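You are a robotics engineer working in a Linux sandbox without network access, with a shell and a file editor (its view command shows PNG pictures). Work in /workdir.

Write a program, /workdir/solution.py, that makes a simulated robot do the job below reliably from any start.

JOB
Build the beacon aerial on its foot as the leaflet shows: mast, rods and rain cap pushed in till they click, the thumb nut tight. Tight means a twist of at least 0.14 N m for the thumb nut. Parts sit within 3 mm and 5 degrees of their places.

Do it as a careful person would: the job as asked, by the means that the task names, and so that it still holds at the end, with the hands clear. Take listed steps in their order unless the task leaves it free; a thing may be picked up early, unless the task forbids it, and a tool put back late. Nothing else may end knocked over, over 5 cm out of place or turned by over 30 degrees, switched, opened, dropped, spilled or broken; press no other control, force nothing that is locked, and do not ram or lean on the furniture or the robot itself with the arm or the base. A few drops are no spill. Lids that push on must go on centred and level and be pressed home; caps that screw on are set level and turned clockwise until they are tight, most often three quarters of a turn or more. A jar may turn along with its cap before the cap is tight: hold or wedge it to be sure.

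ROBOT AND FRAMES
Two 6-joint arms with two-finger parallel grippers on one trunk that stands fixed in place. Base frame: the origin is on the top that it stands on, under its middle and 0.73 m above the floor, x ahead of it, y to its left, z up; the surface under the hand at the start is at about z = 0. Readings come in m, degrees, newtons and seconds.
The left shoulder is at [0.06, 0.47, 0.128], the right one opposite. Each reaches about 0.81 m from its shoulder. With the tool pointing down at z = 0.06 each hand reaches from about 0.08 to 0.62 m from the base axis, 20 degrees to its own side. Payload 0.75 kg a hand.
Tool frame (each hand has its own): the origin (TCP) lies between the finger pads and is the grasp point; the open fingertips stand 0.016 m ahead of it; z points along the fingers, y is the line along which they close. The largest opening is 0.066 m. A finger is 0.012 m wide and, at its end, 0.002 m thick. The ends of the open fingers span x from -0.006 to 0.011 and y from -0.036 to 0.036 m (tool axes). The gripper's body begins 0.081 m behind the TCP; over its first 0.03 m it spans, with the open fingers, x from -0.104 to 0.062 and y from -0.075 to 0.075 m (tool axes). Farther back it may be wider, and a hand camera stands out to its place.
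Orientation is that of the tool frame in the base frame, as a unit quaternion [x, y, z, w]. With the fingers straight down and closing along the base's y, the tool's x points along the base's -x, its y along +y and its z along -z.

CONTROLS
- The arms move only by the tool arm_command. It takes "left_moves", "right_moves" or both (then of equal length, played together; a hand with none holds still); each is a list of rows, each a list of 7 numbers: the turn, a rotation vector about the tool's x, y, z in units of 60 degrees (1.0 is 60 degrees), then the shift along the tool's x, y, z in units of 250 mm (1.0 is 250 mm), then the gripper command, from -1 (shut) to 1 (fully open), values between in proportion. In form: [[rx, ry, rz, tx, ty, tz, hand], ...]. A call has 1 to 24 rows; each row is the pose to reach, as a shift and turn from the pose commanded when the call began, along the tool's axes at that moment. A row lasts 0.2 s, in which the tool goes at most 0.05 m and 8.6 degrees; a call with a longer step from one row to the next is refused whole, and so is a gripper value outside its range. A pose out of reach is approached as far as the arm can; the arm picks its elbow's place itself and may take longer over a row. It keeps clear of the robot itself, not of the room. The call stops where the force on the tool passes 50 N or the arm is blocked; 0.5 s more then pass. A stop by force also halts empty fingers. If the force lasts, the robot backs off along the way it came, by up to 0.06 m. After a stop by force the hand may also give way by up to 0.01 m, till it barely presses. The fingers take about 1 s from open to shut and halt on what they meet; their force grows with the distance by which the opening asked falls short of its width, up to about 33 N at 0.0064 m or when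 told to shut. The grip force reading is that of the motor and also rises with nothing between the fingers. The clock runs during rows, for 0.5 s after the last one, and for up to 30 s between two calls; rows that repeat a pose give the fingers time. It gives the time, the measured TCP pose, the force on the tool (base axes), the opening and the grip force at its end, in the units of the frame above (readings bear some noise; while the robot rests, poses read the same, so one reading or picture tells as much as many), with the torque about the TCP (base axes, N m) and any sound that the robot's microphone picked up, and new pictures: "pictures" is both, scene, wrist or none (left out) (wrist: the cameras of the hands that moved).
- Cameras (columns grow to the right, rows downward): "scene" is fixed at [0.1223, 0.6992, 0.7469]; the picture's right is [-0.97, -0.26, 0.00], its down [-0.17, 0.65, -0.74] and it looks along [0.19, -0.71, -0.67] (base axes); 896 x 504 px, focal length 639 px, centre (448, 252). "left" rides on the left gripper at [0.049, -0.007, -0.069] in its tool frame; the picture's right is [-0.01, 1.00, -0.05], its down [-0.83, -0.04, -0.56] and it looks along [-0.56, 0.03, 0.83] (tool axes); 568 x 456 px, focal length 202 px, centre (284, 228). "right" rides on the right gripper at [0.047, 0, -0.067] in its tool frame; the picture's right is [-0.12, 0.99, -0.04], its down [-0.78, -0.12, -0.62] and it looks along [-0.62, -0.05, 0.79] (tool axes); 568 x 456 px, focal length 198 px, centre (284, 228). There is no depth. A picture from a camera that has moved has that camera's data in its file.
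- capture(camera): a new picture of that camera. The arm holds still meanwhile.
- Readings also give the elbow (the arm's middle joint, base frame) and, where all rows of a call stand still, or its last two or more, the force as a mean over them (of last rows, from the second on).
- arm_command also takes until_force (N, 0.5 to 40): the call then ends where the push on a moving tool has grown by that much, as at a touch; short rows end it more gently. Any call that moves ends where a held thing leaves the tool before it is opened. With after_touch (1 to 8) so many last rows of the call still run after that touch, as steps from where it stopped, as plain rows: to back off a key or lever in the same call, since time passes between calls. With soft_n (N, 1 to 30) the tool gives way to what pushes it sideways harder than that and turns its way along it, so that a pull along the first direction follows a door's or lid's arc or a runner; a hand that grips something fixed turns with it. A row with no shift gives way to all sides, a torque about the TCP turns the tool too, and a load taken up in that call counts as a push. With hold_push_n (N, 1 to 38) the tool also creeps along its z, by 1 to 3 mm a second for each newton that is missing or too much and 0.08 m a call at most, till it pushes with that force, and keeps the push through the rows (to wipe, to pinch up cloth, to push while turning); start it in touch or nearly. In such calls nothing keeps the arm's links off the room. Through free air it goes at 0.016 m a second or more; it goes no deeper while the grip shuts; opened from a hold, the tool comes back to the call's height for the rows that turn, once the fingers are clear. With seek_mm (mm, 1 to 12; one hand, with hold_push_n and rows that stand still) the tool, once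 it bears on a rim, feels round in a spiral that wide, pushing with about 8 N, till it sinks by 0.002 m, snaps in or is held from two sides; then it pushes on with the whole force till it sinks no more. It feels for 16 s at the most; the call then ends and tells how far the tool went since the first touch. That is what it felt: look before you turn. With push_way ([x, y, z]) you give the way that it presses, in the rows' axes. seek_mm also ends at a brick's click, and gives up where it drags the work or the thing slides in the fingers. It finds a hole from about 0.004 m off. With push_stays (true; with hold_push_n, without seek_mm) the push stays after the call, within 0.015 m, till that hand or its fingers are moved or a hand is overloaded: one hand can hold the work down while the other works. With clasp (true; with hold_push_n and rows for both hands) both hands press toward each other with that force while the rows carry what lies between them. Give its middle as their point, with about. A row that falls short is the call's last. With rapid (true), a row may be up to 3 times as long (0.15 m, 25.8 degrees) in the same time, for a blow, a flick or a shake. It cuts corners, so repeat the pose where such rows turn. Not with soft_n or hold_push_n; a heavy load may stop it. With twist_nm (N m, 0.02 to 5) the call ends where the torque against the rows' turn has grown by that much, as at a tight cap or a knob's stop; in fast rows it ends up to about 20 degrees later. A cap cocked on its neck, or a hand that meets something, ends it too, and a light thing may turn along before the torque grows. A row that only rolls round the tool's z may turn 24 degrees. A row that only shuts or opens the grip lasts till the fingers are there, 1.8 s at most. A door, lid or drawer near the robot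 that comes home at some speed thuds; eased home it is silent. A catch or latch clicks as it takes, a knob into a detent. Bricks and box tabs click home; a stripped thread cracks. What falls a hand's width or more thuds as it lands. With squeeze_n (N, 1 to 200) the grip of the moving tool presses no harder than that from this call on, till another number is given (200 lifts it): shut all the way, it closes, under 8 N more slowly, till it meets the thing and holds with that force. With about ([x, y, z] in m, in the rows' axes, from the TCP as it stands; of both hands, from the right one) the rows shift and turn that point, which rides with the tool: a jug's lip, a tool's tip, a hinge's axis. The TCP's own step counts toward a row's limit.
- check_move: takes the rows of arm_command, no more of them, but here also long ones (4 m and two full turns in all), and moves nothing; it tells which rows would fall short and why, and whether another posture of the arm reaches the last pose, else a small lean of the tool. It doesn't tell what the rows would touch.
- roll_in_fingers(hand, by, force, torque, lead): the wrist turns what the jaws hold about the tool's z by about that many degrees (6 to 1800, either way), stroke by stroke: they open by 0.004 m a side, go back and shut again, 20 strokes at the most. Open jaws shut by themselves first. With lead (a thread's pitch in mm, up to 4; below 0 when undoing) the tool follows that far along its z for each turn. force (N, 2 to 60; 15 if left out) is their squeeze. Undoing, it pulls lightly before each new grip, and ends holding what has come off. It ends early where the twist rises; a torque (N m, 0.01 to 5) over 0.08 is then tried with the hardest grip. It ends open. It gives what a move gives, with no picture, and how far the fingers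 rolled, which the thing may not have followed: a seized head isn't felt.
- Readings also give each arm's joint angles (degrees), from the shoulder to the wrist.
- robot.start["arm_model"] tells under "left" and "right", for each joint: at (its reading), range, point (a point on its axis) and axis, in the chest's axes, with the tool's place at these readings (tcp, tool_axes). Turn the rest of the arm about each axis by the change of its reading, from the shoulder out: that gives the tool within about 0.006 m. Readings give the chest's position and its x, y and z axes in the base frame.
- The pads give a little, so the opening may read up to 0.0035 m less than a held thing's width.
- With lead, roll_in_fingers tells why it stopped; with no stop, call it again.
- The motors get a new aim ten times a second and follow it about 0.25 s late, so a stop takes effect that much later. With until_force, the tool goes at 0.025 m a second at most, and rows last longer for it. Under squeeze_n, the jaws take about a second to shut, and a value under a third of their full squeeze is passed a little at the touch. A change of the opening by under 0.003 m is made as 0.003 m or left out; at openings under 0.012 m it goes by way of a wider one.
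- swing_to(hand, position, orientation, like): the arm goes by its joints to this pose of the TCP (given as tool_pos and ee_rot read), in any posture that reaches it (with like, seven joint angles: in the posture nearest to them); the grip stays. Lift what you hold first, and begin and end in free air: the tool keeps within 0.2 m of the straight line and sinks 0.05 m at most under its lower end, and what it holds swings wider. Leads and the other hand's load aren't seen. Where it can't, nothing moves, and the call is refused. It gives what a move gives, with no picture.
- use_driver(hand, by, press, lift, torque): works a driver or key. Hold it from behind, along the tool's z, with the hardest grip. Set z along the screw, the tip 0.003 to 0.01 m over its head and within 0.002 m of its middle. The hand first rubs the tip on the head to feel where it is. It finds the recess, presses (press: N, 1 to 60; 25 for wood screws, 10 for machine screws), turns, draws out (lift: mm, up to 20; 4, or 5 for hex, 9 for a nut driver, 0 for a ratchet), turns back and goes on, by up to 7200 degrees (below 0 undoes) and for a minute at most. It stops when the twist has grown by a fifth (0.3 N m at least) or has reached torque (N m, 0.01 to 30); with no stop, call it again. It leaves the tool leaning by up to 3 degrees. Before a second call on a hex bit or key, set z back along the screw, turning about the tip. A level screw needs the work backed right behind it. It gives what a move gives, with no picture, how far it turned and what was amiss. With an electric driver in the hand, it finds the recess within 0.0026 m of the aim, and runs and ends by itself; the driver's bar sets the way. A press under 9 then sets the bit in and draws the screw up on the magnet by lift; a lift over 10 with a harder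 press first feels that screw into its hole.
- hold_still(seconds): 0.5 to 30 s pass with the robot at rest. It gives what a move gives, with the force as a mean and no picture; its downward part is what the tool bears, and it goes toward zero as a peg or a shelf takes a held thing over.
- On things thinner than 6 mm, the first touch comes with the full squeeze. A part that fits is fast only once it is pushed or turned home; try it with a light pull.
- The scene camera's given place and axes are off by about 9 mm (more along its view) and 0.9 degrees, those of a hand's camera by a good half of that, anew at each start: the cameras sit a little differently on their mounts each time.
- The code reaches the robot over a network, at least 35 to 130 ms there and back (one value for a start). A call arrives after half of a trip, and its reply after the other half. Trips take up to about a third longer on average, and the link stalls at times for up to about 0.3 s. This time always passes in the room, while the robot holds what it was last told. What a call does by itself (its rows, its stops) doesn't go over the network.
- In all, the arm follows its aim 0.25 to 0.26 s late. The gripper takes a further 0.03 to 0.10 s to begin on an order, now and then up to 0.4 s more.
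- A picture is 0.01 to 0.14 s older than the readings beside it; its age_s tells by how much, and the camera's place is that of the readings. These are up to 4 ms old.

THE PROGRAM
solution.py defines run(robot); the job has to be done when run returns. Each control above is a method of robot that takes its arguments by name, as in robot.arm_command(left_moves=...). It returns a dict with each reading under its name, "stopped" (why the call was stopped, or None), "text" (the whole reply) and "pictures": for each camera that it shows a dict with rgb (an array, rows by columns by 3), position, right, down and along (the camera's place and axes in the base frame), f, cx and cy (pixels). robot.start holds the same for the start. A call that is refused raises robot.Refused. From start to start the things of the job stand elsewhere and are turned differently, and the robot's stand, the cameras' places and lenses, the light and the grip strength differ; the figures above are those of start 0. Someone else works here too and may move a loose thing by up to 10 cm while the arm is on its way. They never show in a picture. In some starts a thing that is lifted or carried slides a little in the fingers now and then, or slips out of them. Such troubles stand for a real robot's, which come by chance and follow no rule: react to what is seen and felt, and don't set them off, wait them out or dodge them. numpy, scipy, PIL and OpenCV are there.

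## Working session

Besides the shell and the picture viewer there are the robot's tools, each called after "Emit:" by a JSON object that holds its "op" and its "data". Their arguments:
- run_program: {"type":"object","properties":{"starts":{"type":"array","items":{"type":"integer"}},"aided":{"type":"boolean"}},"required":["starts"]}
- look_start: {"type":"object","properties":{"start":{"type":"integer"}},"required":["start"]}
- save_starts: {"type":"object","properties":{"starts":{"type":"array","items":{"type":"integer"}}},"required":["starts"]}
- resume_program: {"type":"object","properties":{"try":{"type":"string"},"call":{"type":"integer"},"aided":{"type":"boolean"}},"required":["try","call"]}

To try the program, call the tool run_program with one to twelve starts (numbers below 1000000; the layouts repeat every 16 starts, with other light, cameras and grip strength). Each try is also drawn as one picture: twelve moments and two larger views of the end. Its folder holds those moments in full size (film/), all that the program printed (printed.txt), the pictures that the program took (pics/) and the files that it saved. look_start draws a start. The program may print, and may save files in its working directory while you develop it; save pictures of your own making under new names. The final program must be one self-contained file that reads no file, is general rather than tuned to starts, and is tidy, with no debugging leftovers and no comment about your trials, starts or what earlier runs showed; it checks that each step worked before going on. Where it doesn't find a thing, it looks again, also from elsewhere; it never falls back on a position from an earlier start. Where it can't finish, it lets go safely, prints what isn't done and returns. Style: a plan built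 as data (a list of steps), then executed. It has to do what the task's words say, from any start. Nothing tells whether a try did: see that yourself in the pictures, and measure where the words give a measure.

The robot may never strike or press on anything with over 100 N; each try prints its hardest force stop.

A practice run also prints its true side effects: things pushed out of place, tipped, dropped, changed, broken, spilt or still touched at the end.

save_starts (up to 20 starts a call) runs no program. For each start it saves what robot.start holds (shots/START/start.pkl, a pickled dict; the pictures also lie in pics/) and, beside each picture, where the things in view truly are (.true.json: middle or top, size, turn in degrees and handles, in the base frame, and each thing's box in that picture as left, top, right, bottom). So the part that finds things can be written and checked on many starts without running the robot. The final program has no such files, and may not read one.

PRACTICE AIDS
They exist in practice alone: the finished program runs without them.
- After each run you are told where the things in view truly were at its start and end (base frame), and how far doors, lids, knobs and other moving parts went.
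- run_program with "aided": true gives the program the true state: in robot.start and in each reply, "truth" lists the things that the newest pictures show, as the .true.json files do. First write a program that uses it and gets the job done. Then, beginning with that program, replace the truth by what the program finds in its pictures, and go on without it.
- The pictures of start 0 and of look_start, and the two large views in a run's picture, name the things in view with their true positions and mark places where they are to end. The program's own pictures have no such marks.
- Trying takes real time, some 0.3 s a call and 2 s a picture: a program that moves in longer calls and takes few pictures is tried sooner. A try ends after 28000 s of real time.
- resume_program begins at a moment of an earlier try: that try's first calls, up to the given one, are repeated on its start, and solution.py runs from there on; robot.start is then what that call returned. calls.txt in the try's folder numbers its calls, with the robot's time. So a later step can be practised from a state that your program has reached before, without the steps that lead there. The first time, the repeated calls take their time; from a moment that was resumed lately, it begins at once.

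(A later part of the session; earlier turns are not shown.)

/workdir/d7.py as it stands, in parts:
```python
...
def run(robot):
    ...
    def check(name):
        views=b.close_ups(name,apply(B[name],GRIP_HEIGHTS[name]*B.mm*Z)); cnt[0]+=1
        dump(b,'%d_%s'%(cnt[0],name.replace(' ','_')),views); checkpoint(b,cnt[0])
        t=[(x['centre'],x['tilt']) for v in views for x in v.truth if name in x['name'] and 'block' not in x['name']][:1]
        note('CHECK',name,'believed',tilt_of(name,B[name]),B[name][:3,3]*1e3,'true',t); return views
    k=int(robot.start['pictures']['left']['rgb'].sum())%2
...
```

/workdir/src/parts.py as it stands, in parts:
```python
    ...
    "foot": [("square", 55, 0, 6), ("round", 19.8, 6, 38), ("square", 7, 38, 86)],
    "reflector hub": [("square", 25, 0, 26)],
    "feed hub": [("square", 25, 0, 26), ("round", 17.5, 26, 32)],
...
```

```bash
cd /workdir && for d in runs/033_start*; do echo == $d; grep "CHECK \|TROUBLE\|CRASH\|LOCATED\| NO " $d/log.txt | sed 's/ [0-9]*s\]/]/; s/believed/b/; s/thumb //; s/rain //; s/reflector/refl/; s/  */ /g; s/\] \[.*\] s 0.*/]/' | cut -c1-110; done
```

```text
== runs/033_start100
[56] CHECK mast b 90 [ 513.3 -416.3 10.5] true [([0.481, -0.357, 0.004], 90)]
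[62] LOCATED mast 90 [ 514.7 -417.3 13.3] 1.01 1
[90] CHECK mast b 0 [ 475. -450. 0.] true [([0.477, -0.448, 0.064], 0)]
[124] CHECK nut b 90 [420.2 66.7 12.4] true [([0.425, 0.074, 0.006], 90)]
[157] CHECK nut b 180 [225. 0. 15.2] true []
[163] LOCATED nut 180 [223.6 1.4 8.7] 1.02 1
[192] track nut NO 0.24/26 [ 2.4 0.6 -24.9]
[201] LOCATED nut 0 [203.8 12.1 -4.6] 1.16 1
[207] CHECK nut b 0 [202.6 12.6 -0.1] true [([0.204, 0.013, 0.002], 0)]
[240] CHECK cap b 90 [243.8 -39.2 20.1] true [([0.24, -0.051, 0.014], 88)]
[270] CHECK cap b 180 [100. -50. 26.1] true [([0.098, -0.05, 0.009], 180)]
[276] LOCATED cap 180 [ 96.7 -50. 30.6] 1.31 1
[304] track cap NO 0.15/27 [-1.4 2.5 2.2]
[313] LOCATED cap 180 [67.4 -3.5 34.3] 0.77 1
[377] CHECK cap b 90 [114.2 -81.3 20.2] true [([0.131, -0.08, 0.014], 90)]
[408] CHECK feed hub b 90 [418.7 -89.2 24.1] true [([0.426, -0.1, 0.018], 90)]
[437] CHECK feed hub b 180 [ 425. -100. 30.8] true [([0.422, -0.098, 0.009], 180)]
[444] LOCATED feed hub 180 [ 421.9 -100.6 31.1] 1.03 1
[502] CHECK feed hub b 0 [ 425. -100. 0.] true [([0.425, -0.097, 0.009], 0)]
[535] CHECK refl hub b 90 [139.2 143.7 24.1] true [([0.148, 0.151, 0.018], 90)]
[535] CHECK no tip refl hub 180 0
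[562] CHECK refl hub b 0 [150. 150. 0.] true [([0.149, 0.149, 0.006], 0)]
== runs/033_start102
[53] CHECK mast b 90 [ 438.2 -383.8 10.5] true [([0.398, -0.443, 0.003], 90)]
[59] LOCATED mast 90 [ 438. -382.8 13.6] 0.82 1
[86] CHECK mast b 0 [ 450. -450. 0.] true [([0.446, -0.451, 0.062], 0)]
[114] CHECK nut b 52 [171.2 -43.5 6. ] true [([0.172, -0.048, 0.003], 51)]
[120] LOCATED nut 52 [171.7 -43.9 -1.2] 0.79 1
[150] CHECK nut b 0 [ 200. -100. 0.] true [([0.196, -0.1, 0.0], 0)]
[181] CHECK cap b 90 [235.8 43.8 20.1] true [([0.221, 0.048, 0.012], 90)]
[181] CHECK no tip cap 180 0
[213] CHECK cap b 0 [100. 50. 0.] true [([0.097, 0.051, 0.007], 0)]
[240] CHECK feed hub b 90 [ 356.2 -410.8 24. ] true [([0.343, -0.4, 0.016], 90)]
[240] CHECK no tip feed hub 180 0
[268] CHECK feed hub b 0 [ 350. -450. 0.] true [([0.345, -0.452, 0.008], 0)]
[269] TROUBLE the right arm stopped: it could not reach
== runs/033_start103
[54] CHECK mast b 90 [ 512.4 -360.2 10.3] true [([0.475, -0.42, 0.01], 90)]
[60] LOCATED mast 90 [ 513.4 -361.4 10.5] 0.78 1
[89] CHECK mast b 0 [ 475. -450. 0.] true [([0.474, -0.453, 0.068], 0)]
[122] CHECK nut b 90 [484.4 100. 12.2] true [([0.472, 0.1, 0.012], 90)]
[122] CHECK no tip nut 180 0
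[149] CHECK nut b 0 [450. 50. 0.] true [([0.446, 0.051, 0.007], 0)]
[183] CHECK cap b 90 [260.5 31.1 19.7] true [([0.246, 0.022, 0.02], 90)]
[211] CHECK cap b 180 [275. 50. 25.5] true [([0.272, 0.05, 0.014], 180)]
[242] TROUBLE the cap is nowhere to be seen
[256] TROUBLE the right arm stopped: stopped in row 20 (right hand): the held thing left the tool; the command
[293] LOCATED feed hub 180 [428.4 -28.2 33.8] 2.09 3
[325] CHECK refl hub b 90 [485.6 206.1 23.4] true [([0.471, 0.203, 0.023], 90)]
[359] CHECK refl hub b 180 [475. 200. 24.4] true []
[365] LOCATED refl hub 180 [474.3 200.6 24.9] 1.29 1
[404] TROUBLE the left arm stopped: stopped in row 7 (left hand): the held thing left the tool; the commanded 
[413] LOCATED refl hub 90 [506.1 169.6 22.8] 1.13 1
== runs/033_start112
[57] CHECK mast b 90 [ 514.3 -443. 10.8] true [([0.476, -0.383, 0.01], 90)]
[63] LOCATED mast 90 [ 514.6 -442.2 14.2] 1.12 1
[90] CHECK mast b 0 [ 475. -450. 0.] true [([0.472, -0.449, 0.071], 0)]
[119] CHECK nut b 52 [357.7 -75. 6.2] true [([0.35, -0.074, 0.01], 51)]
[125] LOCATED nut 52 [356.9 -73.9 2.4] 1.09 1
[153] CHECK nut b 0 [ 475. -150. 0.] true [([0.473, -0.151, 0.007], 0)]
[183] CHECK cap b 90 [243.6 -63.9 20.6] true [([0.247, -0.075, 0.02], 90)]
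[214] CHECK cap b 180 [325. -75. 26.8] true [([0.321, -0.073, 0.015], 180)]
[220] LOCATED cap 180 [321.9 -73.3 30.8] 1.13 1
[267] CHECK cap b 0 [ 375. -125. 0.] true [([0.366, -0.121, 0.015], 0)]
[298] CHECK feed hub b 90 [237.8 175. 24.6] true [([0.222, 0.177, 0.024], 90)]
[329] CHECK feed hub b 180 [225. 150. 31.5] true [([0.226, 0.151, 0.015], 180)]
[335] LOCATED feed hub 180 [227.1 148.9 31.4] 1.06 1
[391] CHECK feed hub b 0 [225. 150. 0.] true [([0.224, 0.152, 0.015], 0)]
[420] CHECK refl hub b 90 [450. 12.2 24.6] true []
[456] CHECK refl hub b 180 [225. -75. 25.6] true [([0.222, -0.072, 0.012], 180)]
[462] LOCATED refl hub 180 [225. -72. 24.3] 1.29 1
[534] CHECK refl hub b 0 [200. -50. 0.] true [([0.196, -0.049, 0.012], 0)]
```

```bash
cd /workdir && ls && wc -l src/*.py && cat mk.py && cat d1.py && cat lg.sh
```

```text
an1.py
an10.py
an11.py
an12.py
an13.py
an14.py
an15.py
an16.py
an17.py
an18.py
an19.py
an2.py
an20.py
an21.py
an22.py
an23.py
an24.py
an25.py
an26.py
an27.py
an28.py
an29.py
an3.py
an30.py
an31.py
an32.py
an33.py
an34.py
an35.py
an36.py
an4.py
an40.py
an41.py
an42.py
an43.py
an44.py
an45.py
an46.py
an47.py
an48.py
an49.py
an5.py
an50.py
an51.py
an52.py
an53.py
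an54.py
an55.py
an56.py
an57.py
an58.py
an6.py
an7.py
an8.py
an9.py
cams.pkl
d1.py
d2.py
d5.py
d6.py
d7.py
dbg.py
dev.py
e1.py
ed.py
exp1.py
exp2.py
exp3.py
exp4.py
fing.pkl
kin0.py
lab.py
lay.py
lb.py
lg.sh
mk.py
mont.py
o1
o2
old
pics
runs
shots
solution.py
src
st.py
start0
sv.pkl
sv.py
sv2.py
v
views.pkl
views_s.pkl
  117 src/arm.py
  157 src/belief.py
  296 src/build.py
  135 src/fit.py
   49 src/geo.py
  233 src/grasps.py
  156 src/handle.py
  105 src/parts.py
   46 src/paths.py
  178 src/rig.py
   68 src/room.py
  138 src/shape.py
  152 src/view.py
 1830 total
"""python3 mk.py driver.py [statefile]  -> dev solution.py ;  python3 mk.py -> final"""
import sys,base64,zlib,pickle
ORDER='geo shape fit parts arm belief view room paths grasps rig handle build'.split()
s=''.join(open(f'src/{n}.py').read() for n in ORDER)
if len(sys.argv)>1:
    s+=open('dbg.py').read(); st=None
    if len(sys.argv)>2: raw=open(sys.argv[2],'rb').read(); st=base64.b64encode(zlib.compress(raw)); print('resume at call',pickle.loads(raw)['n'])
    m=pickle.load(open('shots/4/start.pkl','rb'))
    for p in m['pictures'].values(): p['rgb']=[[[0]*3]*8]*8
    s+=f'STATE={st!r}\nMODEL={pickle.dumps(m)!r}\n'+open(sys.argv[1]).read()+'''
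_run=run
def run(robot):
    try: _run(robot)
    except Exception: note('CRASH',traceback.format_exc())
'''
else: s=''.join(l for l in s.splitlines(True) if not l.rstrip().endswith('# dev'))
open('solution.py','w').write(s); compile(s,'solution.py','exec'); print(len(s.split('\n')),'lines')
def run(robot):
    if STATE: b,i0=restore(robot,STATE); i0=b.__dict__.get('at',i0)
    else: b=Builder(robot); i0=None
    try:
        if i0 is None: b.take_stock(); b.at=-1; checkpoint(b,99); i0=-1
        if i0<0:
            way=b.in_the_way(); note('ASIDE',way)
            for name in way: b.persist(b.set_aside,name)
        for i in range(max(i0,0),13):
            if i!=i0: b.clicked=False
            b.at=i; checkpoint(b,i)
            if not b.persist(b.mount,PLAN[i]): note('FAILED',i); break
        else: note('ALL DONE'); b.at=13; checkpoint(b,13)
    except Trouble as t: note('FAILED',t)
    b.stand_back()
#!/bin/bash
# digest: only what is unusual
for d in "$@"; do echo "== $d"; grep -A30 CRASH $d/log.txt | tail -8; grep "ASIDE\|TRY.*False\|TROUBLE\|FAILED\|DONE\|LOCATED\|CLOSER\|PRESS\|STROKE\|TEXT\|route\| NO " $d/log.txt | grep -v "\['heard: snap'\]\|torque grew\|TRY \(reflector hub\|feed hub\|thumb nut\).* gap -\?[0-7]\.[0-9] \|spare -[0-9]$" | sed 's/; the commanded pose is now the measured one//' | cut -c1-150 | head -${N:-40}; done
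```

```bash
cd /workdir && cat src/build.py
```

```text
@dataclass
class Step:
    """A part, the part that takes it, its seat on that, and how it is made fast. Lengths are in mm.

    The two meet at depth before the seat. The part rests short of the seat till it is made fast.
    """

    part: str
    base: str
    seat: np.ndarray
    depth: float
    short: float
    finish: str

    def berth(self, belief):
        place = belief[self.base] @ pose(self.seat[:3, 3] * belief.mm, self.seat[:3, :3])
        if is_rod(self.part):
            return Berth(place, [0.022 * place[:3, 2], 0.025 * place[:3, 2] + 0.04 * Z])
        return Berth(place, [(max(self.depth, 20) + 18) * belief.mm * Z])


def rod_steps(kind, hub, sides):
    return [Step(f"{kind} {number}", hub, spun(rad(side)) @ pose(13.3 * X + 12.2 * Z, turn(Y * rad(90))), 12, 2, "click")
            for number, side in enumerate(sides, 1)]


PLAN = [
    Step("reflector hub", "foot", pose(40 * Z), 48, 0, "rest"),
    *rod_steps("reflector rod", "reflector hub", (270, 180, 0, 90)),
    Step("mast", "foot", pose(65.5 * Z), 22.5, 2, "click"),
    Step("feed hub", "mast", pose(100.3 * Z), 45, 0, "rest"),
    Step("thumb nut", "feed hub", pose(26 * Z), 19, 5.5, "screw"),
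    *rod_steps("dipole rod", "feed hub", (0, 90, 270, 180)),
    Step("rain cap", "feed hub", pose(26 * Z), 8, 2, "click"),
]
# Where to aim, in mm beside the seat's axis, when a part does not go in at once.
AIMS = ((0, 0), (0, 0), (0, 0), (1.5, 0), (-1.5, 0), (0, 1.5), (0, -1.5), (3, 0), (-3, 0))
PITCH = 0.001
TIGHT_TWIST, AIMED_TWIST = 0.18, 0.23


class Builder(Handler):
    """Carries out the plan."""

    def take_stock(self):
        """Finds the foot, the leaflet and all parts. Rods are numbered from the foot outward."""
        views, belief = self.survey(), self.belief
        names = sorted((step.part for step in PLAN), key=lambda name: (name != "mast", not is_rod(name)))
        self.room.place_leaflet(find_leaflet(views))
        self.locate("foot", MIDDLE, views)
        for name in names:
            self.locate(name, belief[belief.things[-1]][:3, 3], views)
            self.room.add_holder(name)
        self.room.place_leaflet(find_leaflet(views))
        for name, other in combinations(names, 2):
            if kind_of(name) == kind_of(other) and belief.from_foot(name) > belief.from_foot(other):
                belief.swap(name, other)

    def in_the_way(self):
        """The loose parts that the growing aerial would run into or shut in."""
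        later, names, rods, passing = deepcopy(self.room), [], [], []
        for step in PLAN:
            name, belief, berth = step.part, later.belief, step.berth(later.belief)
            shape, place = belief.shape(name), belief[name]
            if belief.from_foot(name) < AERIAL_ROOM:
                now, then = (holds(room, name, lying_berth(name, place)) for room in (self.room, later))
                run_into = distances(passing, lift_path(shape, place, 0)).min() < 0.012
                shut_in = distances(rods, lift_path(shape, place)).min() < 0.01
                if run_into or shut_in or now and (not then or then[0].merit < now[0].merit - 0.5):
                    names.append(name)
            if is_rod(name):
                rods.append((shape, berth.place))
                passing += [(shape, pose(shift) @ berth.place) for shift in berth.shifts]
            belief.put(name, berth.place, spread(1, 1))
        return names

    def set_aside(self, name):
        later = deepcopy(self.belief)
        for step in PLAN:
            berth = step.berth(later)
            if step.part == name:
                break
            later.put(step.part, berth.place, spread(1, 1))
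        carry = plan_aside(self.room, name, berth)
        if carry and not self.relay(name, carry):
            raise Trouble(f"the {name} has been moved")

    def offset(self, step):
        """The part's pose in the frame of its seat."""
        place = self.belief[step.part]
        for arm in self.arms:
            place = self.belief.tool(arm) @ place if arm.holds == step.part else place
        return inverse(step.berth(self.belief).place) @ place

    def is_within(self, step, gap):
        """Whether the part is in line with its seat and no more than gap (mm) short of it."""
        offset = self.offset(step)
        return norm(offset[:2, 3]) < 0.005 and -0.009 < offset[2, 3] < gap * self.belief.mm and offset[2, 2] > 0.98

    def sight_joint(self, step, arm, slack):
        """Looks at the part and at what takes it. Tells whether the part is seen."""
        belief, view = self.belief, self.look(arm)
        belief.loosen(step.part, spread(slack, slack))
        if step.base != "foot":
            belief.loosen(step.base, spread(0.2 * slack, np.multiply([0.3, 0.3, 2], slack)))
        seen = self.sight_load(view) is None if arm.holds else self.track(view, step.part, loose=True)
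        self.track(view, step.base)
        return seen

    def insert(self, step, hold):
        """Lines the held part up with its seat, pushes it in and lets go of it."""
        belief, arm, depth = self.belief, hold.arm, step.depth * self.belief.mm

        def tool(gap, aim=(0, 0)):
            return step.berth(belief).place @ pose((aim[0] / 1000, aim[1] / 1000, gap)) @ hold.spin @ inverse(belief[step.part])

        self.travel(arm, pose(step.berth(belief).shifts[-1]) @ tool(0))
        for gap, slack in ((0.016, 1), (0.01, 0.3)):
            self.sight_joint(step, arm, slack)
            self.glide(arm, tool(depth + gap), 0.002)
        for aim in AIMS:
            self.sight_joint(step, arm, 0.3)
            self.glide(arm, tool(depth + 0.007, aim), 0.002)
            gap = self.push(arm, partial(tool, aim=aim), depth, 30 if step.finish == "click" else 12)
            note("TRY", step.part, aim, "gap %.1f" % (gap * 1e3), self.clicked)  # dev
            if self.clicked or gap < (step.short + 2.5) * belief.mm:
                self.sight_joint(step, arm, 1); report(self, "SEATED", step)  # dev
                self.let_go(0.06)
                return self.sight_seated(step, arm)
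            self.glide(arm, tool(depth + 0.01), 0.002)
            self.sight_joint(step, arm, 1)
        raise Trouble(f"the {step.part} does not go in")

    def sight_seated(self, step, arm):
        """Looks for the part at its seat, and elsewhere if it has not stayed there."""
        place = step.berth(self.belief).place
        self.belief.put(step.part, place @ pose(step.short * self.belief.mm / 2 * Z), spread([1, 1, 2], 2))
        if not self.sight_joint(step, arm, 1):
            self.rise(arm, 0.03)
            if not self.sight_joint(step, arm, 1):
                self.locate(step.part, place[:3, 3])
        report(self, "RESULT", step)  # dev

    def come_to(self, step, hold, gap):
        """Brings the open fingers to a hold on a part that is that far short of its seat."""
        shifts = lying_berth(step.part, None).shifts
        if not self.approach([step.base, step.part], hold, shifts, lambda: step.berth(self.belief).place @ pose(gap * Z)):
            raise Trouble(f"the {step.base} is not to be seen")

    def press_home(self, step):
        """Pushes on a shoulder of a part that is in but not home, with the arm that gives way least."""
        belief, gap = self.belief, (step.short + 3) * self.belief.mm
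        berth = lying_berth(step.part, step.berth(belief).place @ pose(gap * Z))

        def merit(hold):
            return hold.merit - 500 * hold.arm.give(berth.place @ hold.spin @ hold.grasp.tool, berth.place[:3, 2])

        hold = max(holds(self.room, step.part, berth, bearings(step.part, belief.mm)), key=merit, default=None)
        if not hold:
            raise Trouble(f"no hand gets at the {step.part}")
        note("PRESS", step.part, hold.arm.side)  # dev
        self.come_to(step, hold, gap)
        self.set_fingers(hold.arm, 0)
        self.push(hold.arm, lambda gap: step.berth(belief).place @ pose(gap * Z) @ hold.spin @ hold.grasp.tool, 1, 33)
        self.withdraw(hold, 0.06)
        self.sight_seated(step, hold.arm)

    def tighten(self, step):
        """Runs the nut down stroke by stroke. Tells whether it has taken the twist of a tight one."""
        belief = self.belief
        hold, first, last = plan_stroke(self.room, step.part, step.berth(belief))
        arm = hold.arm
        note("STROKE", arm.side, first, last, hold.merit)  # dev

        def tool(degrees, sink=0):
            return pose(-sink * Z) @ step.berth(belief).place @ hold.spin @ spun(-rad(degrees)) @ hold.grasp.tool

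        def grip(start, end):
            self.follow(arm, [tool(angle) for angle in sweep_angles(start, end)], arm.lead)
            for sink in (0, -0.001, -0.002):
                belief.loosen(step.base, spread(0.2, [0.3, 0.3, 2]))
                self.track(self.look(arm), step.base)
                self.glide(arm, tool(end, sink), 0.0012, 4)
                self.set_fingers(arm, 0)
                if hold.grasp.fits(arm.width):
                    return
                self.set_fingers(arm, hold.grasp.opening)
            self.rise(arm, 0.04)
            self.sight_seated(step, arm)
            raise Trouble(f"the fingers missed the {step.part}")

        self.come_to(step, hold, 0)
        at, twist_nm = 0, 0
        for _ in range(int(1.6 * 360 * step.short * belief.mm / PITCH / (last - first)) + 2):
            grip(at, first)
            lead = arm.lead
            stroke = [tool(angle, 0.0005 + PITCH * (angle - first) / 360) for angle in sweep_angles(first, last)]
            if self.follow(arm, stroke, lead, may_stop=["torque"], twist_nm=0.13)["stopped"]:
                twist_nm = self.wring(arm, step.berth(belief).place)
            note("stroke", "roll %.0f" % np.degrees(arm.angles[5]), "w %.1f" % (arm.width * 1e3), arm.force, twist_nm, truth_of("thumb nut"))  # dev
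            self.set_fingers(arm, hold.grasp.opening)
            at = min(range(first, last + 30), key=lambda angle: norm(belief.angles(arm, tool(angle)) - arm.angles))
            if twist_nm > TIGHT_TWIST:
                break
        self.withdraw(hold, 0.03)
        self.sight_seated(step, arm)
        return twist_nm > TIGHT_TWIST

    def wring(self, arm, axis):
        """Turns the gripped nut on in small steps till it takes the twist aimed at. Returns the most that it took."""
        about, most = inverse(self.belief.tool(arm)) @ axis, 0
        for _ in range(25):
            twists = []
            for degrees in (1.2, 0):
                self.play(arm, [arm.commanded @ about @ spun(-rad(degrees)) @ inverse(about)])
                twists.append(-arm.torque @ arm.read[:3, 2])
            most = max(most, np.mean(twists))
            note("wring %.2f %.2f" % tuple(twists), "roll %.1f" % np.degrees(arm.angles[5]))  # dev
            if most > AIMED_TWIST:
                break
        return most

    def mount(self, step):
        """Does what is left of a step, and checks it."""
        if not self.is_within(step, step.depth - 3):
            self.insert(step, self.fetch(step.part, step.berth(self.belief)))
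        if not self.is_within(step, step.depth - 3):
            raise Trouble(f"the {step.part} has not stayed in")
        if step.finish == "screw":
            checkpoint(self, 100)  # dev
            fast = self.tighten(step)
        else:
            if not (self.clicked if step.finish == "click" else self.is_within(step, 4.5)):
                self.press_home(step)
            fast = self.clicked or step.finish == "rest"
        if not (fast and self.is_within(step, 4.5)):
            raise Trouble(f"the {step.part} is not home")

    def free_hands(self):
        """After trouble: notes what has been lost, and puts down what is still held."""
        for arm in self.arms:
            name = arm.holds
            if not name:
                self.set_fingers(arm, min(max(arm.opening, arm.width + 0.019), OPEN))
                continue
            self.set_fingers(arm, 0)
            step = next(step for step in PLAN if step.part == name)
            if arm.width < 0.004:
                self.let_go(0.02)
                self.locate(name, self.belief[name][:3, 3])
            elif self.is_within(step, step.depth - 3):
                self.let_go(0.06)
            else:
                self.put_away()

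    def persist(self, action, subject):
        """Tries an action till it goes through without trouble. Tells whether it did."""
        for attempt in range(6):
            try:
                if attempt:
                    self.free_hands()
                action(subject)
                return True
            except Trouble as trouble:
                print(f"Trouble: {trouble}.")
                note("TROUBLE", trouble); checkpoint(self, 200 + _n[0])  # dev
        return False

    def build(self, done):
        """Goes through the plan, and adds each step that has worked to done."""
        self.take_stock()
        for name in self.in_the_way():
            self.persist(self.set_aside, name)
        for step in PLAN:
            self.clicked = False
            if not self.persist(self.mount, step):
                break
            done.append(step)

    def stand_back(self):
        self.persist(lambda arms: self.free_hands(), self.arms)
        for arm in self.arms:
            self.persist(self.park, arm)


def run(robot):
    builder, done = Builder(robot), []
    try:
        builder.build(done)
    except Trouble as trouble:
        print(f"Trouble: {trouble}.")
    builder.stand_back()
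    left = [step.part for step in PLAN[len(done):]]
    print(f"Not done: {', '.join(left)}." if left else "The aerial is built.")
```

```bash
cd /workdir && cat src/handle.py
```

```text
SURVEY = ((0.42, 0.42, 0), (0.4, 0.22, 0), (0.33, 0.04, 0), (0.18, 0.1, -10), (0.15, 0.25, -75), (0.2, 0.36, 0))


class Handler(Rig):
    """Finds, takes and puts down loose things."""

    def __init__(self, robot):
        super().__init__(robot)
        self.hold = None

    def views_from(self, spots, lowest):
        """Looks down from over each (arm, x, y, heading), from as low as there is room."""
        views = []
        for arm, x, y, heading in spots:
            tools = [arm.raised(pose((x, y, 0), turn(Z * rad(heading)) @ DOWN), z) for z in np.arange(lowest, 0.3, 0.025)]
            free = (self.room.clearance(arm, tools, OPEN)[0] > 0.02) & [arm.ease(arm.solve(tool)) > 0 for tool in tools]
            if free.any():
                arm.opening = OPEN
                self.travel(arm, tools[free.argmax()])
                views.append(self.look(arm))
        return views

    def survey(self):
        return self.views_from([(arm, x, y * arm.sign, heading * arm.sign)
                                for arm, (x, y, heading) in product(self.arms, SURVEY)], 0.24)

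    def close_ups(self, name, place):
        """Three views of a place. The hand stays high unless it is known where the tall mast is."""
        arm, ahead = self.arms[int(place[1] < 0)], -0.08 if name == "mast" else 0.02
        spots = [(arm, *(place + apply(spun(rad(heading)), ahead * X))[:2], heading) for heading in (-45, 0, 45)]
        return self.views_from(spots, 0.1 if "mast" in self.belief.things and name != "mast" else 0.2)

    def locate(self, name, near, views=()):
        """Finds a thing. While in doubt, it looks closer at the best lead or near a place, then all over the table."""
        views, visited = list(views), []
        for attempt in range(7):
            groups = [group for tilt in tilts(name)[:None if attempt else 1]
                      for group in find(kind_of(name), tilt, views, self.room.things([name]))]
            groups.sort(key=support, reverse=True)
            if groups and support(groups[0]) > (0.25 if attempt else 0.45):
                note("LOCATED" if attempt else "  found", name, tilt_of(name, groups[0][0].place), groups[0][0].place[:3, 3] * 1e3, "%.2f" % support(groups[0]), attempt)  # dev
                return self.belief.adopt(name, groups[0])
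            leads = [apply(group[0].place, 0.05 * Z) for group in groups if support(group) > 0] + [near]
            leads = [lead for lead in leads if all(norm((lead - place)[:2]) > 0.03 for place in visited)]
            if attempt == 2:
                views += self.survey()
            elif leads and attempt < 6:
                visited.append(leads[0])
                views += self.close_ups(name, leads[0])
        raise Trouble(f"the {name} is nowhere to be seen")

    def approach(self, names, hold, shifts, place, loose=False):
        """Brings the open fingers to a hold at place(), looking for things on the way. Tells whether any is there."""
        arm = hold.arm

        def tool(shift):
            return pose(shift) @ place() @ hold.spin @ hold.grasp.tool

        roomy = self.room.clearance(arm, [tool(shift) for shift in shifts[1:]], OPEN, but=names)[0].min() > 0.01
        arm.opening = OPEN if roomy else hold.grasp.opening
        self.travel(arm, tool(shifts[-1]))
        for shift, within, tries, slack in ((shifts[1], 0.003, 3, 3), (shifts[0], 0.002, 3, 1), (0 * Z, 0.001, 6, 1)):
            view = self.look(arm)
            if not any([self.track(view, name, slack, loose) for name in names]):
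                return False
            arm.opening = hold.grasp.opening
            self.glide(arm, tool(shift), within, tries)
        return True

    def pick(self, name, hold):
        """Takes a thing up. Tells whether it lay where it was thought to."""
        arm, belief, shifts = hold.arm, self.belief, lying_berth(name, None).shifts
        if not self.approach([name], hold, shifts, lambda: belief[name], loose=True):
            return False
        self.set_fingers(arm, 0)
        note("grip", name, "%.1f of %.1f" % (arm.width * 1e3, hold.grasp.width * 1e3))  # dev
        if not hold.grasp.fits(arm.width):
            self.set_fingers(arm, hold.grasp.opening)
            return False
        aside, arm.holds, self.hold = way_out(self.room, name), name, hold
        belief.put(name, inverse(belief.tool(arm)) @ belief[name] @ hold.spin, spread(2, 3))
        if aside.any():
            self.steer(arm, pose(aside + 0.003 * Z) @ belief.tool(arm))
        self.steer(arm, pose(shifts[-1] + 0.005 * Z) @ belief.tool(arm))
        self.sight_load(self.look(arm))
        return True

    def sight_load(self, view):
        """Sees how the thing lies in the fingers now."""
        name, grasp = view.arm.holds, self.hold.grasp
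        seen = grasp.fits(view.arm.width) and self.track(view, name, loose=True)
        if not seen or self.belief[name][:3, 2] @ grasp.tool[2, :3] < np.cos(rad(16)):
            raise Trouble(f"the {name} is not in the fingers as it was taken")

    def let_go(self, rise):
        arm = self.hold.arm
        self.belief.put(arm.holds, self.belief.tool(arm) @ self.belief[arm.holds], spread(1.5, 2))
        arm.holds = None
        self.withdraw(self.hold, rise)

    def withdraw(self, hold, rise):
        self.set_fingers(hold.arm, hold.grasp.opening)
        self.rise(hold.arm, rise)

    def put_down(self, hold, spot, above=0.0):
        """Lowers what is held till it touches, or to about that far above the spot, and lets go."""
        arm, name, belief = hold.arm, hold.arm.holds, self.belief
        rise = lying_berth(name, spot).shifts[-1][2]

        def tool(gap):
            return pose((above + gap) * Z) @ spot @ hold.spin @ inverse(belief[name])

        self.travel(arm, tool(0.04))
        belief.loosen(name, spread(1, 1))
        self.track(self.look(arm), name, loose=True)
        self.glide(arm, tool(0.007), 0.002)
        self.push(arm, tool, 0.003, 2)
        self.let_go(rise)
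        belief.rest(name, spot, 3)

    def relay(self, name, carry):
        """Takes a thing to the carry's spot, or only up if it has none. Tells whether the thing was found."""
        note("PLAN", name, carry.take.arm.side, "%.1f" % carry.merit, None if carry.spot is None else carry.spot[:3, 3] * 1e3)  # dev
        if not self.pick(name, carry.take):
            self.locate(name, self.belief[name][:3, 3])
            return False
        if carry.spot is not None:
            self.put_down(carry.give, carry.spot)
        return True

    def fetch(self, name, berth):
        """Takes a thing up so that it can be brought to a berth, and returns the hold that it will have there."""
        choosy = True
        for _ in range(6):
            carry = plan_carry(self.room, name, berth, choosy)
            if not carry:
                self.locate(name, self.belief[name][:3, 3])
            elif self.relay(name, carry):
                if carry.spot is None:
                    return carry.give
                choosy = False
        raise Trouble(f"the {name} could not be taken up")

    def put_away(self):
        """Puts what is held on the nearest free spot."""
        arm, name = self.hold.arm, self.hold.arm.holds
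        grasp = Grasp(inverse(self.belief[name]), self.hold.grasp.width, 0)
        tilt = tilt_of(name, self.belief.tool(arm) @ self.belief[name])
        for above in (0.006, 0.02):
            for spot in free_spots(self.room, name, tilt, arm.read[:3, 3], AERIAL_ROOM):
                hold = best_hold(self.room, arm, name, grasp, lying_berth(name, pose(above * Z) @ spot))
                if hold:
                    return self.put_down(hold, spot, above)
        raise Trouble(f"there is no room to put the {name} down")
```

```bash
cd /workdir && cat src/rig.py src/view.py
```

```text
class Trouble(Exception):
    """A step cannot go on as planned."""


class Rig:
    """Moves the hands to true poses and looks through their cameras."""

    def __init__(self, robot):
        self.robot, self.clicked = robot, False
        self.arms = [Arm(side, robot.start) for side in ("left", "right")]
        self.belief = Belief(self.arms)
        self.room = Room(self.belief, self.arms)
        for arm in self.arms:
            picture, prior = Picture(robot.start["pictures"][arm.side]), carried(spread(4, 0.33), arm.mount)
            arm.mount = inverse(fit(picture, Fingers(arm.width), inverse(arm.mount), prior).frame)

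    def take(self, reply):
        for arm in self.arms:
            arm.take(reply)
        self.clicked |= bool(re.search("heard:.*(snap|click)", reply["text"]))
        return reply

    def play(self, arm, poses, may_stop=(), **options):
        """Commands the poses, one to a row. A stop is trouble unless one of the words in may_stop tells of it."""
        for first in range(0, len(poses), 20):
            batch = poses[first:first + 20]
            steps = [twist(inverse(arm.commanded) @ each) for each in batch]
            rows = [np.r_[step[3:] / rad(60), step[:3] / 0.25, 2 * arm.opening / OPEN - 1].tolist() for step in steps]
            reply = self.take(self.robot.arm_command(**{f"{arm.side}_moves": rows}, **options))
            reason = reply["stopped"] or "out of reach" in reply["text"] and "it could not reach"
            if reason:
                arm.order(arm.read if reply["stopped"] else arm.forward(arm.solve(arm.read) - arm.SAG))
                if any(word in reason for word in may_stop):
                    break
                arm.balks.append(arm.read)
                raise Trouble(f"the {arm.side} arm stopped: {reason}")
            for each in batch:
                arm.order(each)
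        return reply

    def look(self, arm):
        reply = self.play(arm, [arm.commanded], pictures="wrist")
        self.belief.moved(arm)
        return View(self.belief, arm, reply["pictures"][arm.side])

    def set_fingers(self, arm, opening):
        rows = 2 + int(abs(arm.width - opening) / 0.012)
        arm.opening = opening
        self.play(arm, [arm.commanded] * rows)

    def follow(self, arm, poses, lead, **options):
        """Takes the tool through true poses, with the joints' commands that far ahead of their readings."""
        commands = [arm.commanded]
        for each in poses:
            commands += straight(commands[-1], arm.forward(self.belief.angles(arm, each) + lead), 1.03)
        return self.play(arm, commands[1:] + commands[-1:], **options)

    def cross(self, arm, goal):
        """Takes the hand through free air to about that pose."""
        poses, spare = route(self.room, arm, self.belief.tool(arm), goal)
        note("route", arm.side, len(poses), "spare %.0f" % (spare * 1e3)) if spare < 0 else 0  # dev
        if spare < -0.02:
            raise Trouble(f"the {arm.side} hand has no clear way")
        arm.commanded = arm.forward(arm.solve(arm.read) + 0.7 * np.clip(arm.lead, -0.04, 0.04) + 0.3 * (arm.wound - arm.SAG))
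        self.follow(arm, poses, -arm.SAG)

    def park(self, arm):
        if norm((arm.read - parking(arm))[:3, 3]) > 0.05:
            self.cross(arm, parking(arm))

    def travel(self, arm, goal):
        """Crosses over with the other hand out of the way."""
        self.park(next(other for other in self.arms if other is not arm))
        self.cross(arm, goal)

    def miss(self, arm, goal):
        """Shift and turn, in the base's axes, that the readings still have to make."""
        wanted = arm.forward(self.belief.angles(arm, goal))
        return np.r_[(wanted - arm.read)[:3, 3], turn_vector(wanted @ inverse(arm.read))]

    def steer(self, arm, goal):
        """One straight move to a pose near by, which first winds up each joint against its friction."""
        before = arm.solve(arm.read)
        wanted = self.belief.angles(arm, goal) - before
        wanted *= np.abs(wanted) > rad(0.05)
        winding = (np.sign(wanted) * arm.friction - arm.wound) * (wanted != 0) * 0.85
        start = arm.solve(arm.commanded) + winding
        poses = straight(arm.forward(start), arm.forward(start + wanted), 0.3)
        self.play(arm, poses + poses[-1:] * 2)
        short = np.clip((wanted - arm.solve(arm.read) + before) * np.sign(wanted), -0.005, 0.005)
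        arm.friction = np.clip(arm.friction + 0.08 * short * (np.abs(winding) > arm.friction), rad(0.03), rad(1))

    def rise(self, arm, height):
        """Goes straight up by that much, and tips the hand outward where the arm would have to stretch."""
        tool = self.belief.tool(arm)
        across = np.cross(unit((tool[:3, 3] - arm.shoulder) * [1, 1, 0]), Z)
        goals = [pose(tool[:3, 3] + height * Z, turn(across * rad(tip)) @ tool[:3, :3]) for tip in range(0, 21, 4)]
        self.steer(arm, max(goals, key=lambda goal: min(self.belief.angles(arm, goal)[2], arm.EASY[0, 2])))

    def glide(self, arm, goal, within=0.003, tries=3):
        """Goes straight to a pose near by, and makes up for what the soft joints leave over."""
        for _ in range(tries):
            self.steer(arm, goal)
            left = self.miss(arm, goal)
            if norm(left[:3]) < within and norm(left[3:]) < 15 * within:
                break

    def inch(self, arm, tool, depth):
        """Comes up to tool(depth), or to a touch, in short steps along the poses tool(gap). Returns the gap and the lead."""
        way, leads, gaps = unit((tool(0) - tool(1))[:3, 3]), [], [np.inf] * 3
        while True:
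            miss = self.miss(arm, tool(0))[:3]
            gap = miss @ way
            note("inch gap %.1f" % (gap * 1e3), "lat", (miss - gap * way) * 1e3, "F %.1f" % (-arm.force @ way))  # dev
            if gap < gaps[-1] - 0.0003:
                leads.append(arm.lead)
            if gap < depth + 0.0012 or gap > gaps[-3] - 0.0006:
                return gap, np.mean(leads[-2:], 0)
            gaps.append(gap)
            self.steer(arm, pose(-0.35 * (miss - gap * way)) @ tool(max(gap - 0.002, depth)))

    def bear(self, arm, angles, force):
        """Bears on something from that posture. More force than the arm keeps up without stalling is given briefly."""
        rates = arm.rates(angles)[:3]
        strain = rates.T @ (force @ arm.read[:3, :3]) / arm.STIFFNESS
        share = STALL_LAG / max(norm(rates @ strain), STALL_LAG)
        peak, steady = arm.forward(angles + strain), arm.forward(angles + share * strain)
        poses = straight(arm.commanded, steady, 0.3)
        if share < 1:
            poses += straight(steady, peak) + [peak] + straight(peak, steady)
        return self.play(arm, poses + [steady], may_stop=["blocked", "reach"])["stopped"]

    def push(self, arm, tool, depth, most):
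        """Pushes along the line of poses tool(gap), hard only once past depth, till a click or a stop. Returns the gap."""
        way = unit((tool(0) - tool(1))[:3, 3])
        (gap, lead), force, self.clicked = self.inch(arm, tool, depth), 0, False
        free = arm.force  # dev
        for _ in range(50):
            entered = gap < depth - 0.003
            stride = 0.004 if entered and gap > 0.006 else 0.002
            if self.bear(arm, self.belief.angles(arm, tool(gap - stride)) + lead, force * way):
                lead = -arm.SAG
            gap, before = self.miss(arm, tool(0))[:3] @ way, gap
            m = self.miss(arm, tool(0)); note("push gap %.1f" % (gap * 1e3), "lat", (m[:3] - gap * way) * 1e3, "rot", np.degrees(m[3:]), "F %.1f of %.0f" % ((free - arm.force) @ way, force), free - arm.force)  # dev
            force = force + 3 if before - gap < 0.3 * stride else max(force - 600 * (before - gap), 0)
            if self.clicked or gap < -0.006 or force > (most if gap < depth - 0.003 else min(most, 10)):
                break
        self.bear(arm, arm.solve(arm.read) + lead - arm.wound, 0 * way)
        return gap

    def track(self, view, name, slack=1, loose=False):
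        """Fits a thing near where it is believed to be, else farther off, and learns from that.

        A loose thing that is found far off has slid or swivelled; with a fixed one, the error is the arm's.
        """
        belief, arm = self.belief, view.arm
        others = [other for other in belief.things if other != name and (not is_rod(other) or other == arm.holds)]
        blockers = [(belief.shape(other), belief.in_view(arm, other)[0]) for other in others]
        best, culprit, leaps = None, name if loose else f"{arm.side} drift", [spread(mm, 1.5 * mm) for mm in (0, 4, 10)]
        if name == arm.holds:
            leaps += [carried(spread([4, 1, 4], [2, degrees, 2]), inverse(belief[name]) @ pose(0.01 * Z)) for degrees in (18, 30)]
        for leap in leaps:
            prior = belief.doubt(arm, name) + spread(slack, slack) + leap
            found = fit(view.picture, belief.shape(name), belief.in_view(arm, name)[0], prior, blockers)
            if not best or found.share > max(best.share + 0.08, 0.55):
                best = found
                belief.loosen(culprit, leap)
            if best.share > (0.72 if loose else 0.5):
                break
        _last[0] = belief.shape(name), belief.in_view(arm, name)[0], best, blockers  # dev
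        if best.share < (0.38 if is_rod(name) else 0.45) or best.count < 15:
            return False
        if belief.learn(arm, name, best, 60):
            return True
        belief.loosen(culprit, leaps[1])
        return best.share > 0.6 and belief.learn(arm, name, best, 60)


CELL = 0.0015
TABLE = np.stack(np.meshgrid(np.arange(-0.08, 0.72, CELL), np.arange(-0.64, 0.6, CELL), [0], indexing="ij"), -1)[:, :, 0]
LEAFLET = np.array([(0, -0.21, 0), (0, 0.21, 0), (0.107, 0.21, 0.265), (0.107, -0.21, 0.265)])


class View:
    """A picture from a hand's camera, with the arm as it stood."""

    def __init__(self, belief, arm, data):
        self.belief, self.arm, self.picture, self.seen = belief, copy(arm), Picture(data), {}
        Fingers(arm.width).cover(self.picture, inverse(arm.mount))
        pixels = self.pixels(TABLE[60:400:6, 160:700:6]).reshape(-1, 2)
        shown = pixels[self.picture.shows(pixels)]
        self.wood = np.median(self.picture.colours(shown) if len(shown) else self.picture.rgb[0], 0)

    @property
    def camera(self):
        return self.belief.camera(self.arm)

    def pixels(self, points):
        return self.picture.pixels(apply(inverse(self.camera), points))

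    def tinted(self, colour, pixels):
        red, green, blue = np.moveaxis(np.log((self.picture.colours(pixels) + 4) / (self.wood + 4)), -1, 0)
        tints = np.stack([np.maximum(red, blue), red - blue, red + blue - 2 * green], -1)
        ranges = [TINTS[each] for each in colour.split(" or ")]
        return np.any([((least < tints) & (tints < most)).all(-1) for least, most in ranges], 0)

    def match(self, points, directions, colours, turns):
        """How well (%) a level outline and its colour patches fit, for each heading and every second cell of the table."""
        pixels = self.pixels(TABLE + Z * np.median(points[:, 2]))
        shown = self.picture.shows(pixels)
        fields = {colour: cv2.dilate(np.uint8(self.tinted(colour, pixels) & shown), None) for colour in colours}
        fields.update(enumerate(nearness(edge_gaps(self.picture.colours(pixels), shown), 1.5)))
        margin, (rows, columns) = int(norm(points[:, :2]).max() / CELL) + 2, shown.shape
        fields = {key: np.pad((250 * field).astype(np.uint16), margin) for key, field in fields.items()}

        def mean_under(spots, heading, keys):
            cells = np.rint(apply(spun(heading), spots)[:, :2] / CELL).astype(int) + margin
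            return sum(fields[key][row:row + rows:2, column:column + columns:2]
                       for (row, column), key in zip(cells, keys)) / np.float32(250 * len(cells))

        def scores(heading):
            fits = [mean_under(spots, heading, [colour] * len(spots)) for colour, spots in colours.items()]
            return mean_under(points, heading, slant_of(apply(spun(heading), directions) * [1, -1, 0])) * np.prod(fits, 0)

        return np.array([np.uint8(100 * scores(heading)) for heading in turns])

    def likely_places(self, kind, tilt):
        """The poses on the table at which such a thing fits best at that tilt."""
        shape, rest = self.belief.shape(kind), self.belief.resting(kind, tilt, tilt == tilts(kind)[0])
        colours = {colour: apply(rest, spots * self.belief.mm) for colour, spots in patches(kind, rest).items()}
        eye, height = apply(inverse(rest), 20 * Z), np.vstack(list(colours.values()))[0, 2]
        points, directions = shape.edges(eye, 0.012 if kind == "foot" else 0.0035)
        keep = ~shape.hides(eye, points)
        points, directions = apply(rest, points), directions @ rest[:3, :3].T
        keep &= (np.abs(points[:, 2] - height) < 0.0065) & (np.abs(directions[:, 2]) < 0.8) & (points[:, 0] < 0.06)
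        turns = rad(headings(kind, tilt, 5))
        scores = self.match(points[keep], directions[keep], colours, turns)
        best, places = scores.max(0), []
        while best.max() > 25 and len(places) < 60:
            row, column = np.unravel_index(best.argmax(), best.shape)
            places.append(pose(TABLE[2 * row, 2 * column]) @ spun(turns[scores[:, row, column].argmax()]) @ rest)
            cv2.circle(best, (int(column), int(row)), 3, 0, -1)
        return sorted(places, key=lambda place: -self.likeness(kind, inverse(self.camera) @ place))

    def colouring(self, kind, frame):
        """The share of a thing's patches that show their colour. The mast hides half of its own."""
        shares = [self.tinted(colour, self.picture.pixels(apply(frame, spots * self.belief.mm))).mean()
                  for colour, spots in patches(kind, self.camera @ frame).items()]
        return min(np.mean(shares) * (2 if kind == "mast" else 1), 1)

    def likeness(self, kind, frame):
        points, normals = outline(self.picture, self.belief.shape(kind), frame)
        nearness = self.picture.nearness(self.picture.pixels(points), slant_of(normals), 2.5)
        return nearness.sum() / (len(points) + 5) + 0.35 * self.colouring(kind, frame)

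    def doubt(self, place, other):
        """Covariance, for another view, of a pose that has been seen from here alone."""
        ray = np.r_[apply(inverse(place), self.camera[:3, 3]), 0, 0, 0]
        rates = self.belief.error_rates(self.arm, place) - self.belief.error_rates(other.arm, place)
        return spread(2, 3) + np.outer(ray, ray) * 0.025 ** 2 + rates @ self.belief.covariance @ rates.T

    def is_clear(self, kind, place, bodies):
        """Whether such a thing would be in plain view at a place: neither behind nor right before any of the bodies."""
        back = inverse(self.camera)
        points = 1.1 * apply(back @ place, self.belief.shape(kind).edges(X, 0.005)[0] * [0.4, 0.4, 1])
        blockers = [(shape, back @ frame) for shape, frame in bodies]
        return norm(points).min() < 0.55 and visible(self.picture, points, blockers).mean() > 0.7

    def sight(self, kind, place, source):
        """Fits such a thing near a place that the source view suggests."""
        found = fit(self.picture, self.belief.shape(kind), inverse(self.camera) @ place, source.doubt(place, self))
        support = found.share - 0.6 * (1 - self.colouring(kind, found.frame)) - (0.43 if is_rod(kind) else 0.55)
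        return Sighting(self, found, max(support, -0.1))

    def sightings(self, kind, tilt):
        """Everything in the picture that has the edges and the colour of such a thing at that tilt."""
        if (kind, tilt) not in self.seen:
            places = self.likely_places(kind, tilt)[:10 if is_rod(kind) else 3]
            self.seen[kind, tilt] = [self.sight(kind, place, self) for place in places]
        return [sighting for sighting in self.seen[kind, tilt] if sighting.support > 0]


@dataclass
class Sighting:
    """A fit in a view, and by how much it is better than one that clutter gives."""

    view: View
    fit: Fit
    support: float

    @property
    def place(self):
        return self.view.camera @ self.fit.frame


def support(sightings):
    return sum(sighting.support for sighting in sightings)


def find(kind, tilt, views, bodies):
    """Groups of sightings, one for each such thing that the views may show beside the known bodies."""
    def clear(sightings):
        return sorted((each for each in sightings if each.view.is_clear(kind, each.place, bodies)),
                      key=lambda each: -each.support)

    leads = []
    for lead in clear(sighting for view in views for sighting in view.sightings(kind, tilt)):
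        if all(norm((lead.place - other.place)[:3, 3]) > 0.012 for other in leads):
            leads.append(lead)
    groups = [clear(view.sight(kind, lead.place, lead.view) for view in views if view.is_clear(kind, lead.place, bodies))
              for lead in leads[:5]]
    return [group for group in groups if group]


def find_leaflet(views):
    """The middle of the leaflet's lower edge, with x pointing behind it."""
    points, directions = map(np.vstack, zip(*(line(LEAFLET[side - 1], LEAFLET[side], 0.025) for side in range(4))))
    shifts = np.array(list(product(np.arange(0.42, 0.75, 0.012), np.arange(-0.3, 0.3, 0.015), [0])))
    turns = rad(np.arange(-30, 31, 3))

    def score(view, heading):
        pixels, onward = (view.pixels(apply(spun(heading), points + step * directions) + shifts[:, None]) for step in (0, 0.01))
        fits = view.picture.nearness(pixels, slant_of((onward - pixels)[..., ::-1] * [1, -1]), 3)
        return np.where(view.picture.shows(pixels), fits, 0.25).sum(1)

    scores = np.array([sum(score(view, heading) for view in views) for heading in turns])
    turned, shifted = np.unravel_index(scores.argmax(), scores.shape)
    return pose(shifts[shifted]) @ spun(turns[turned])
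```

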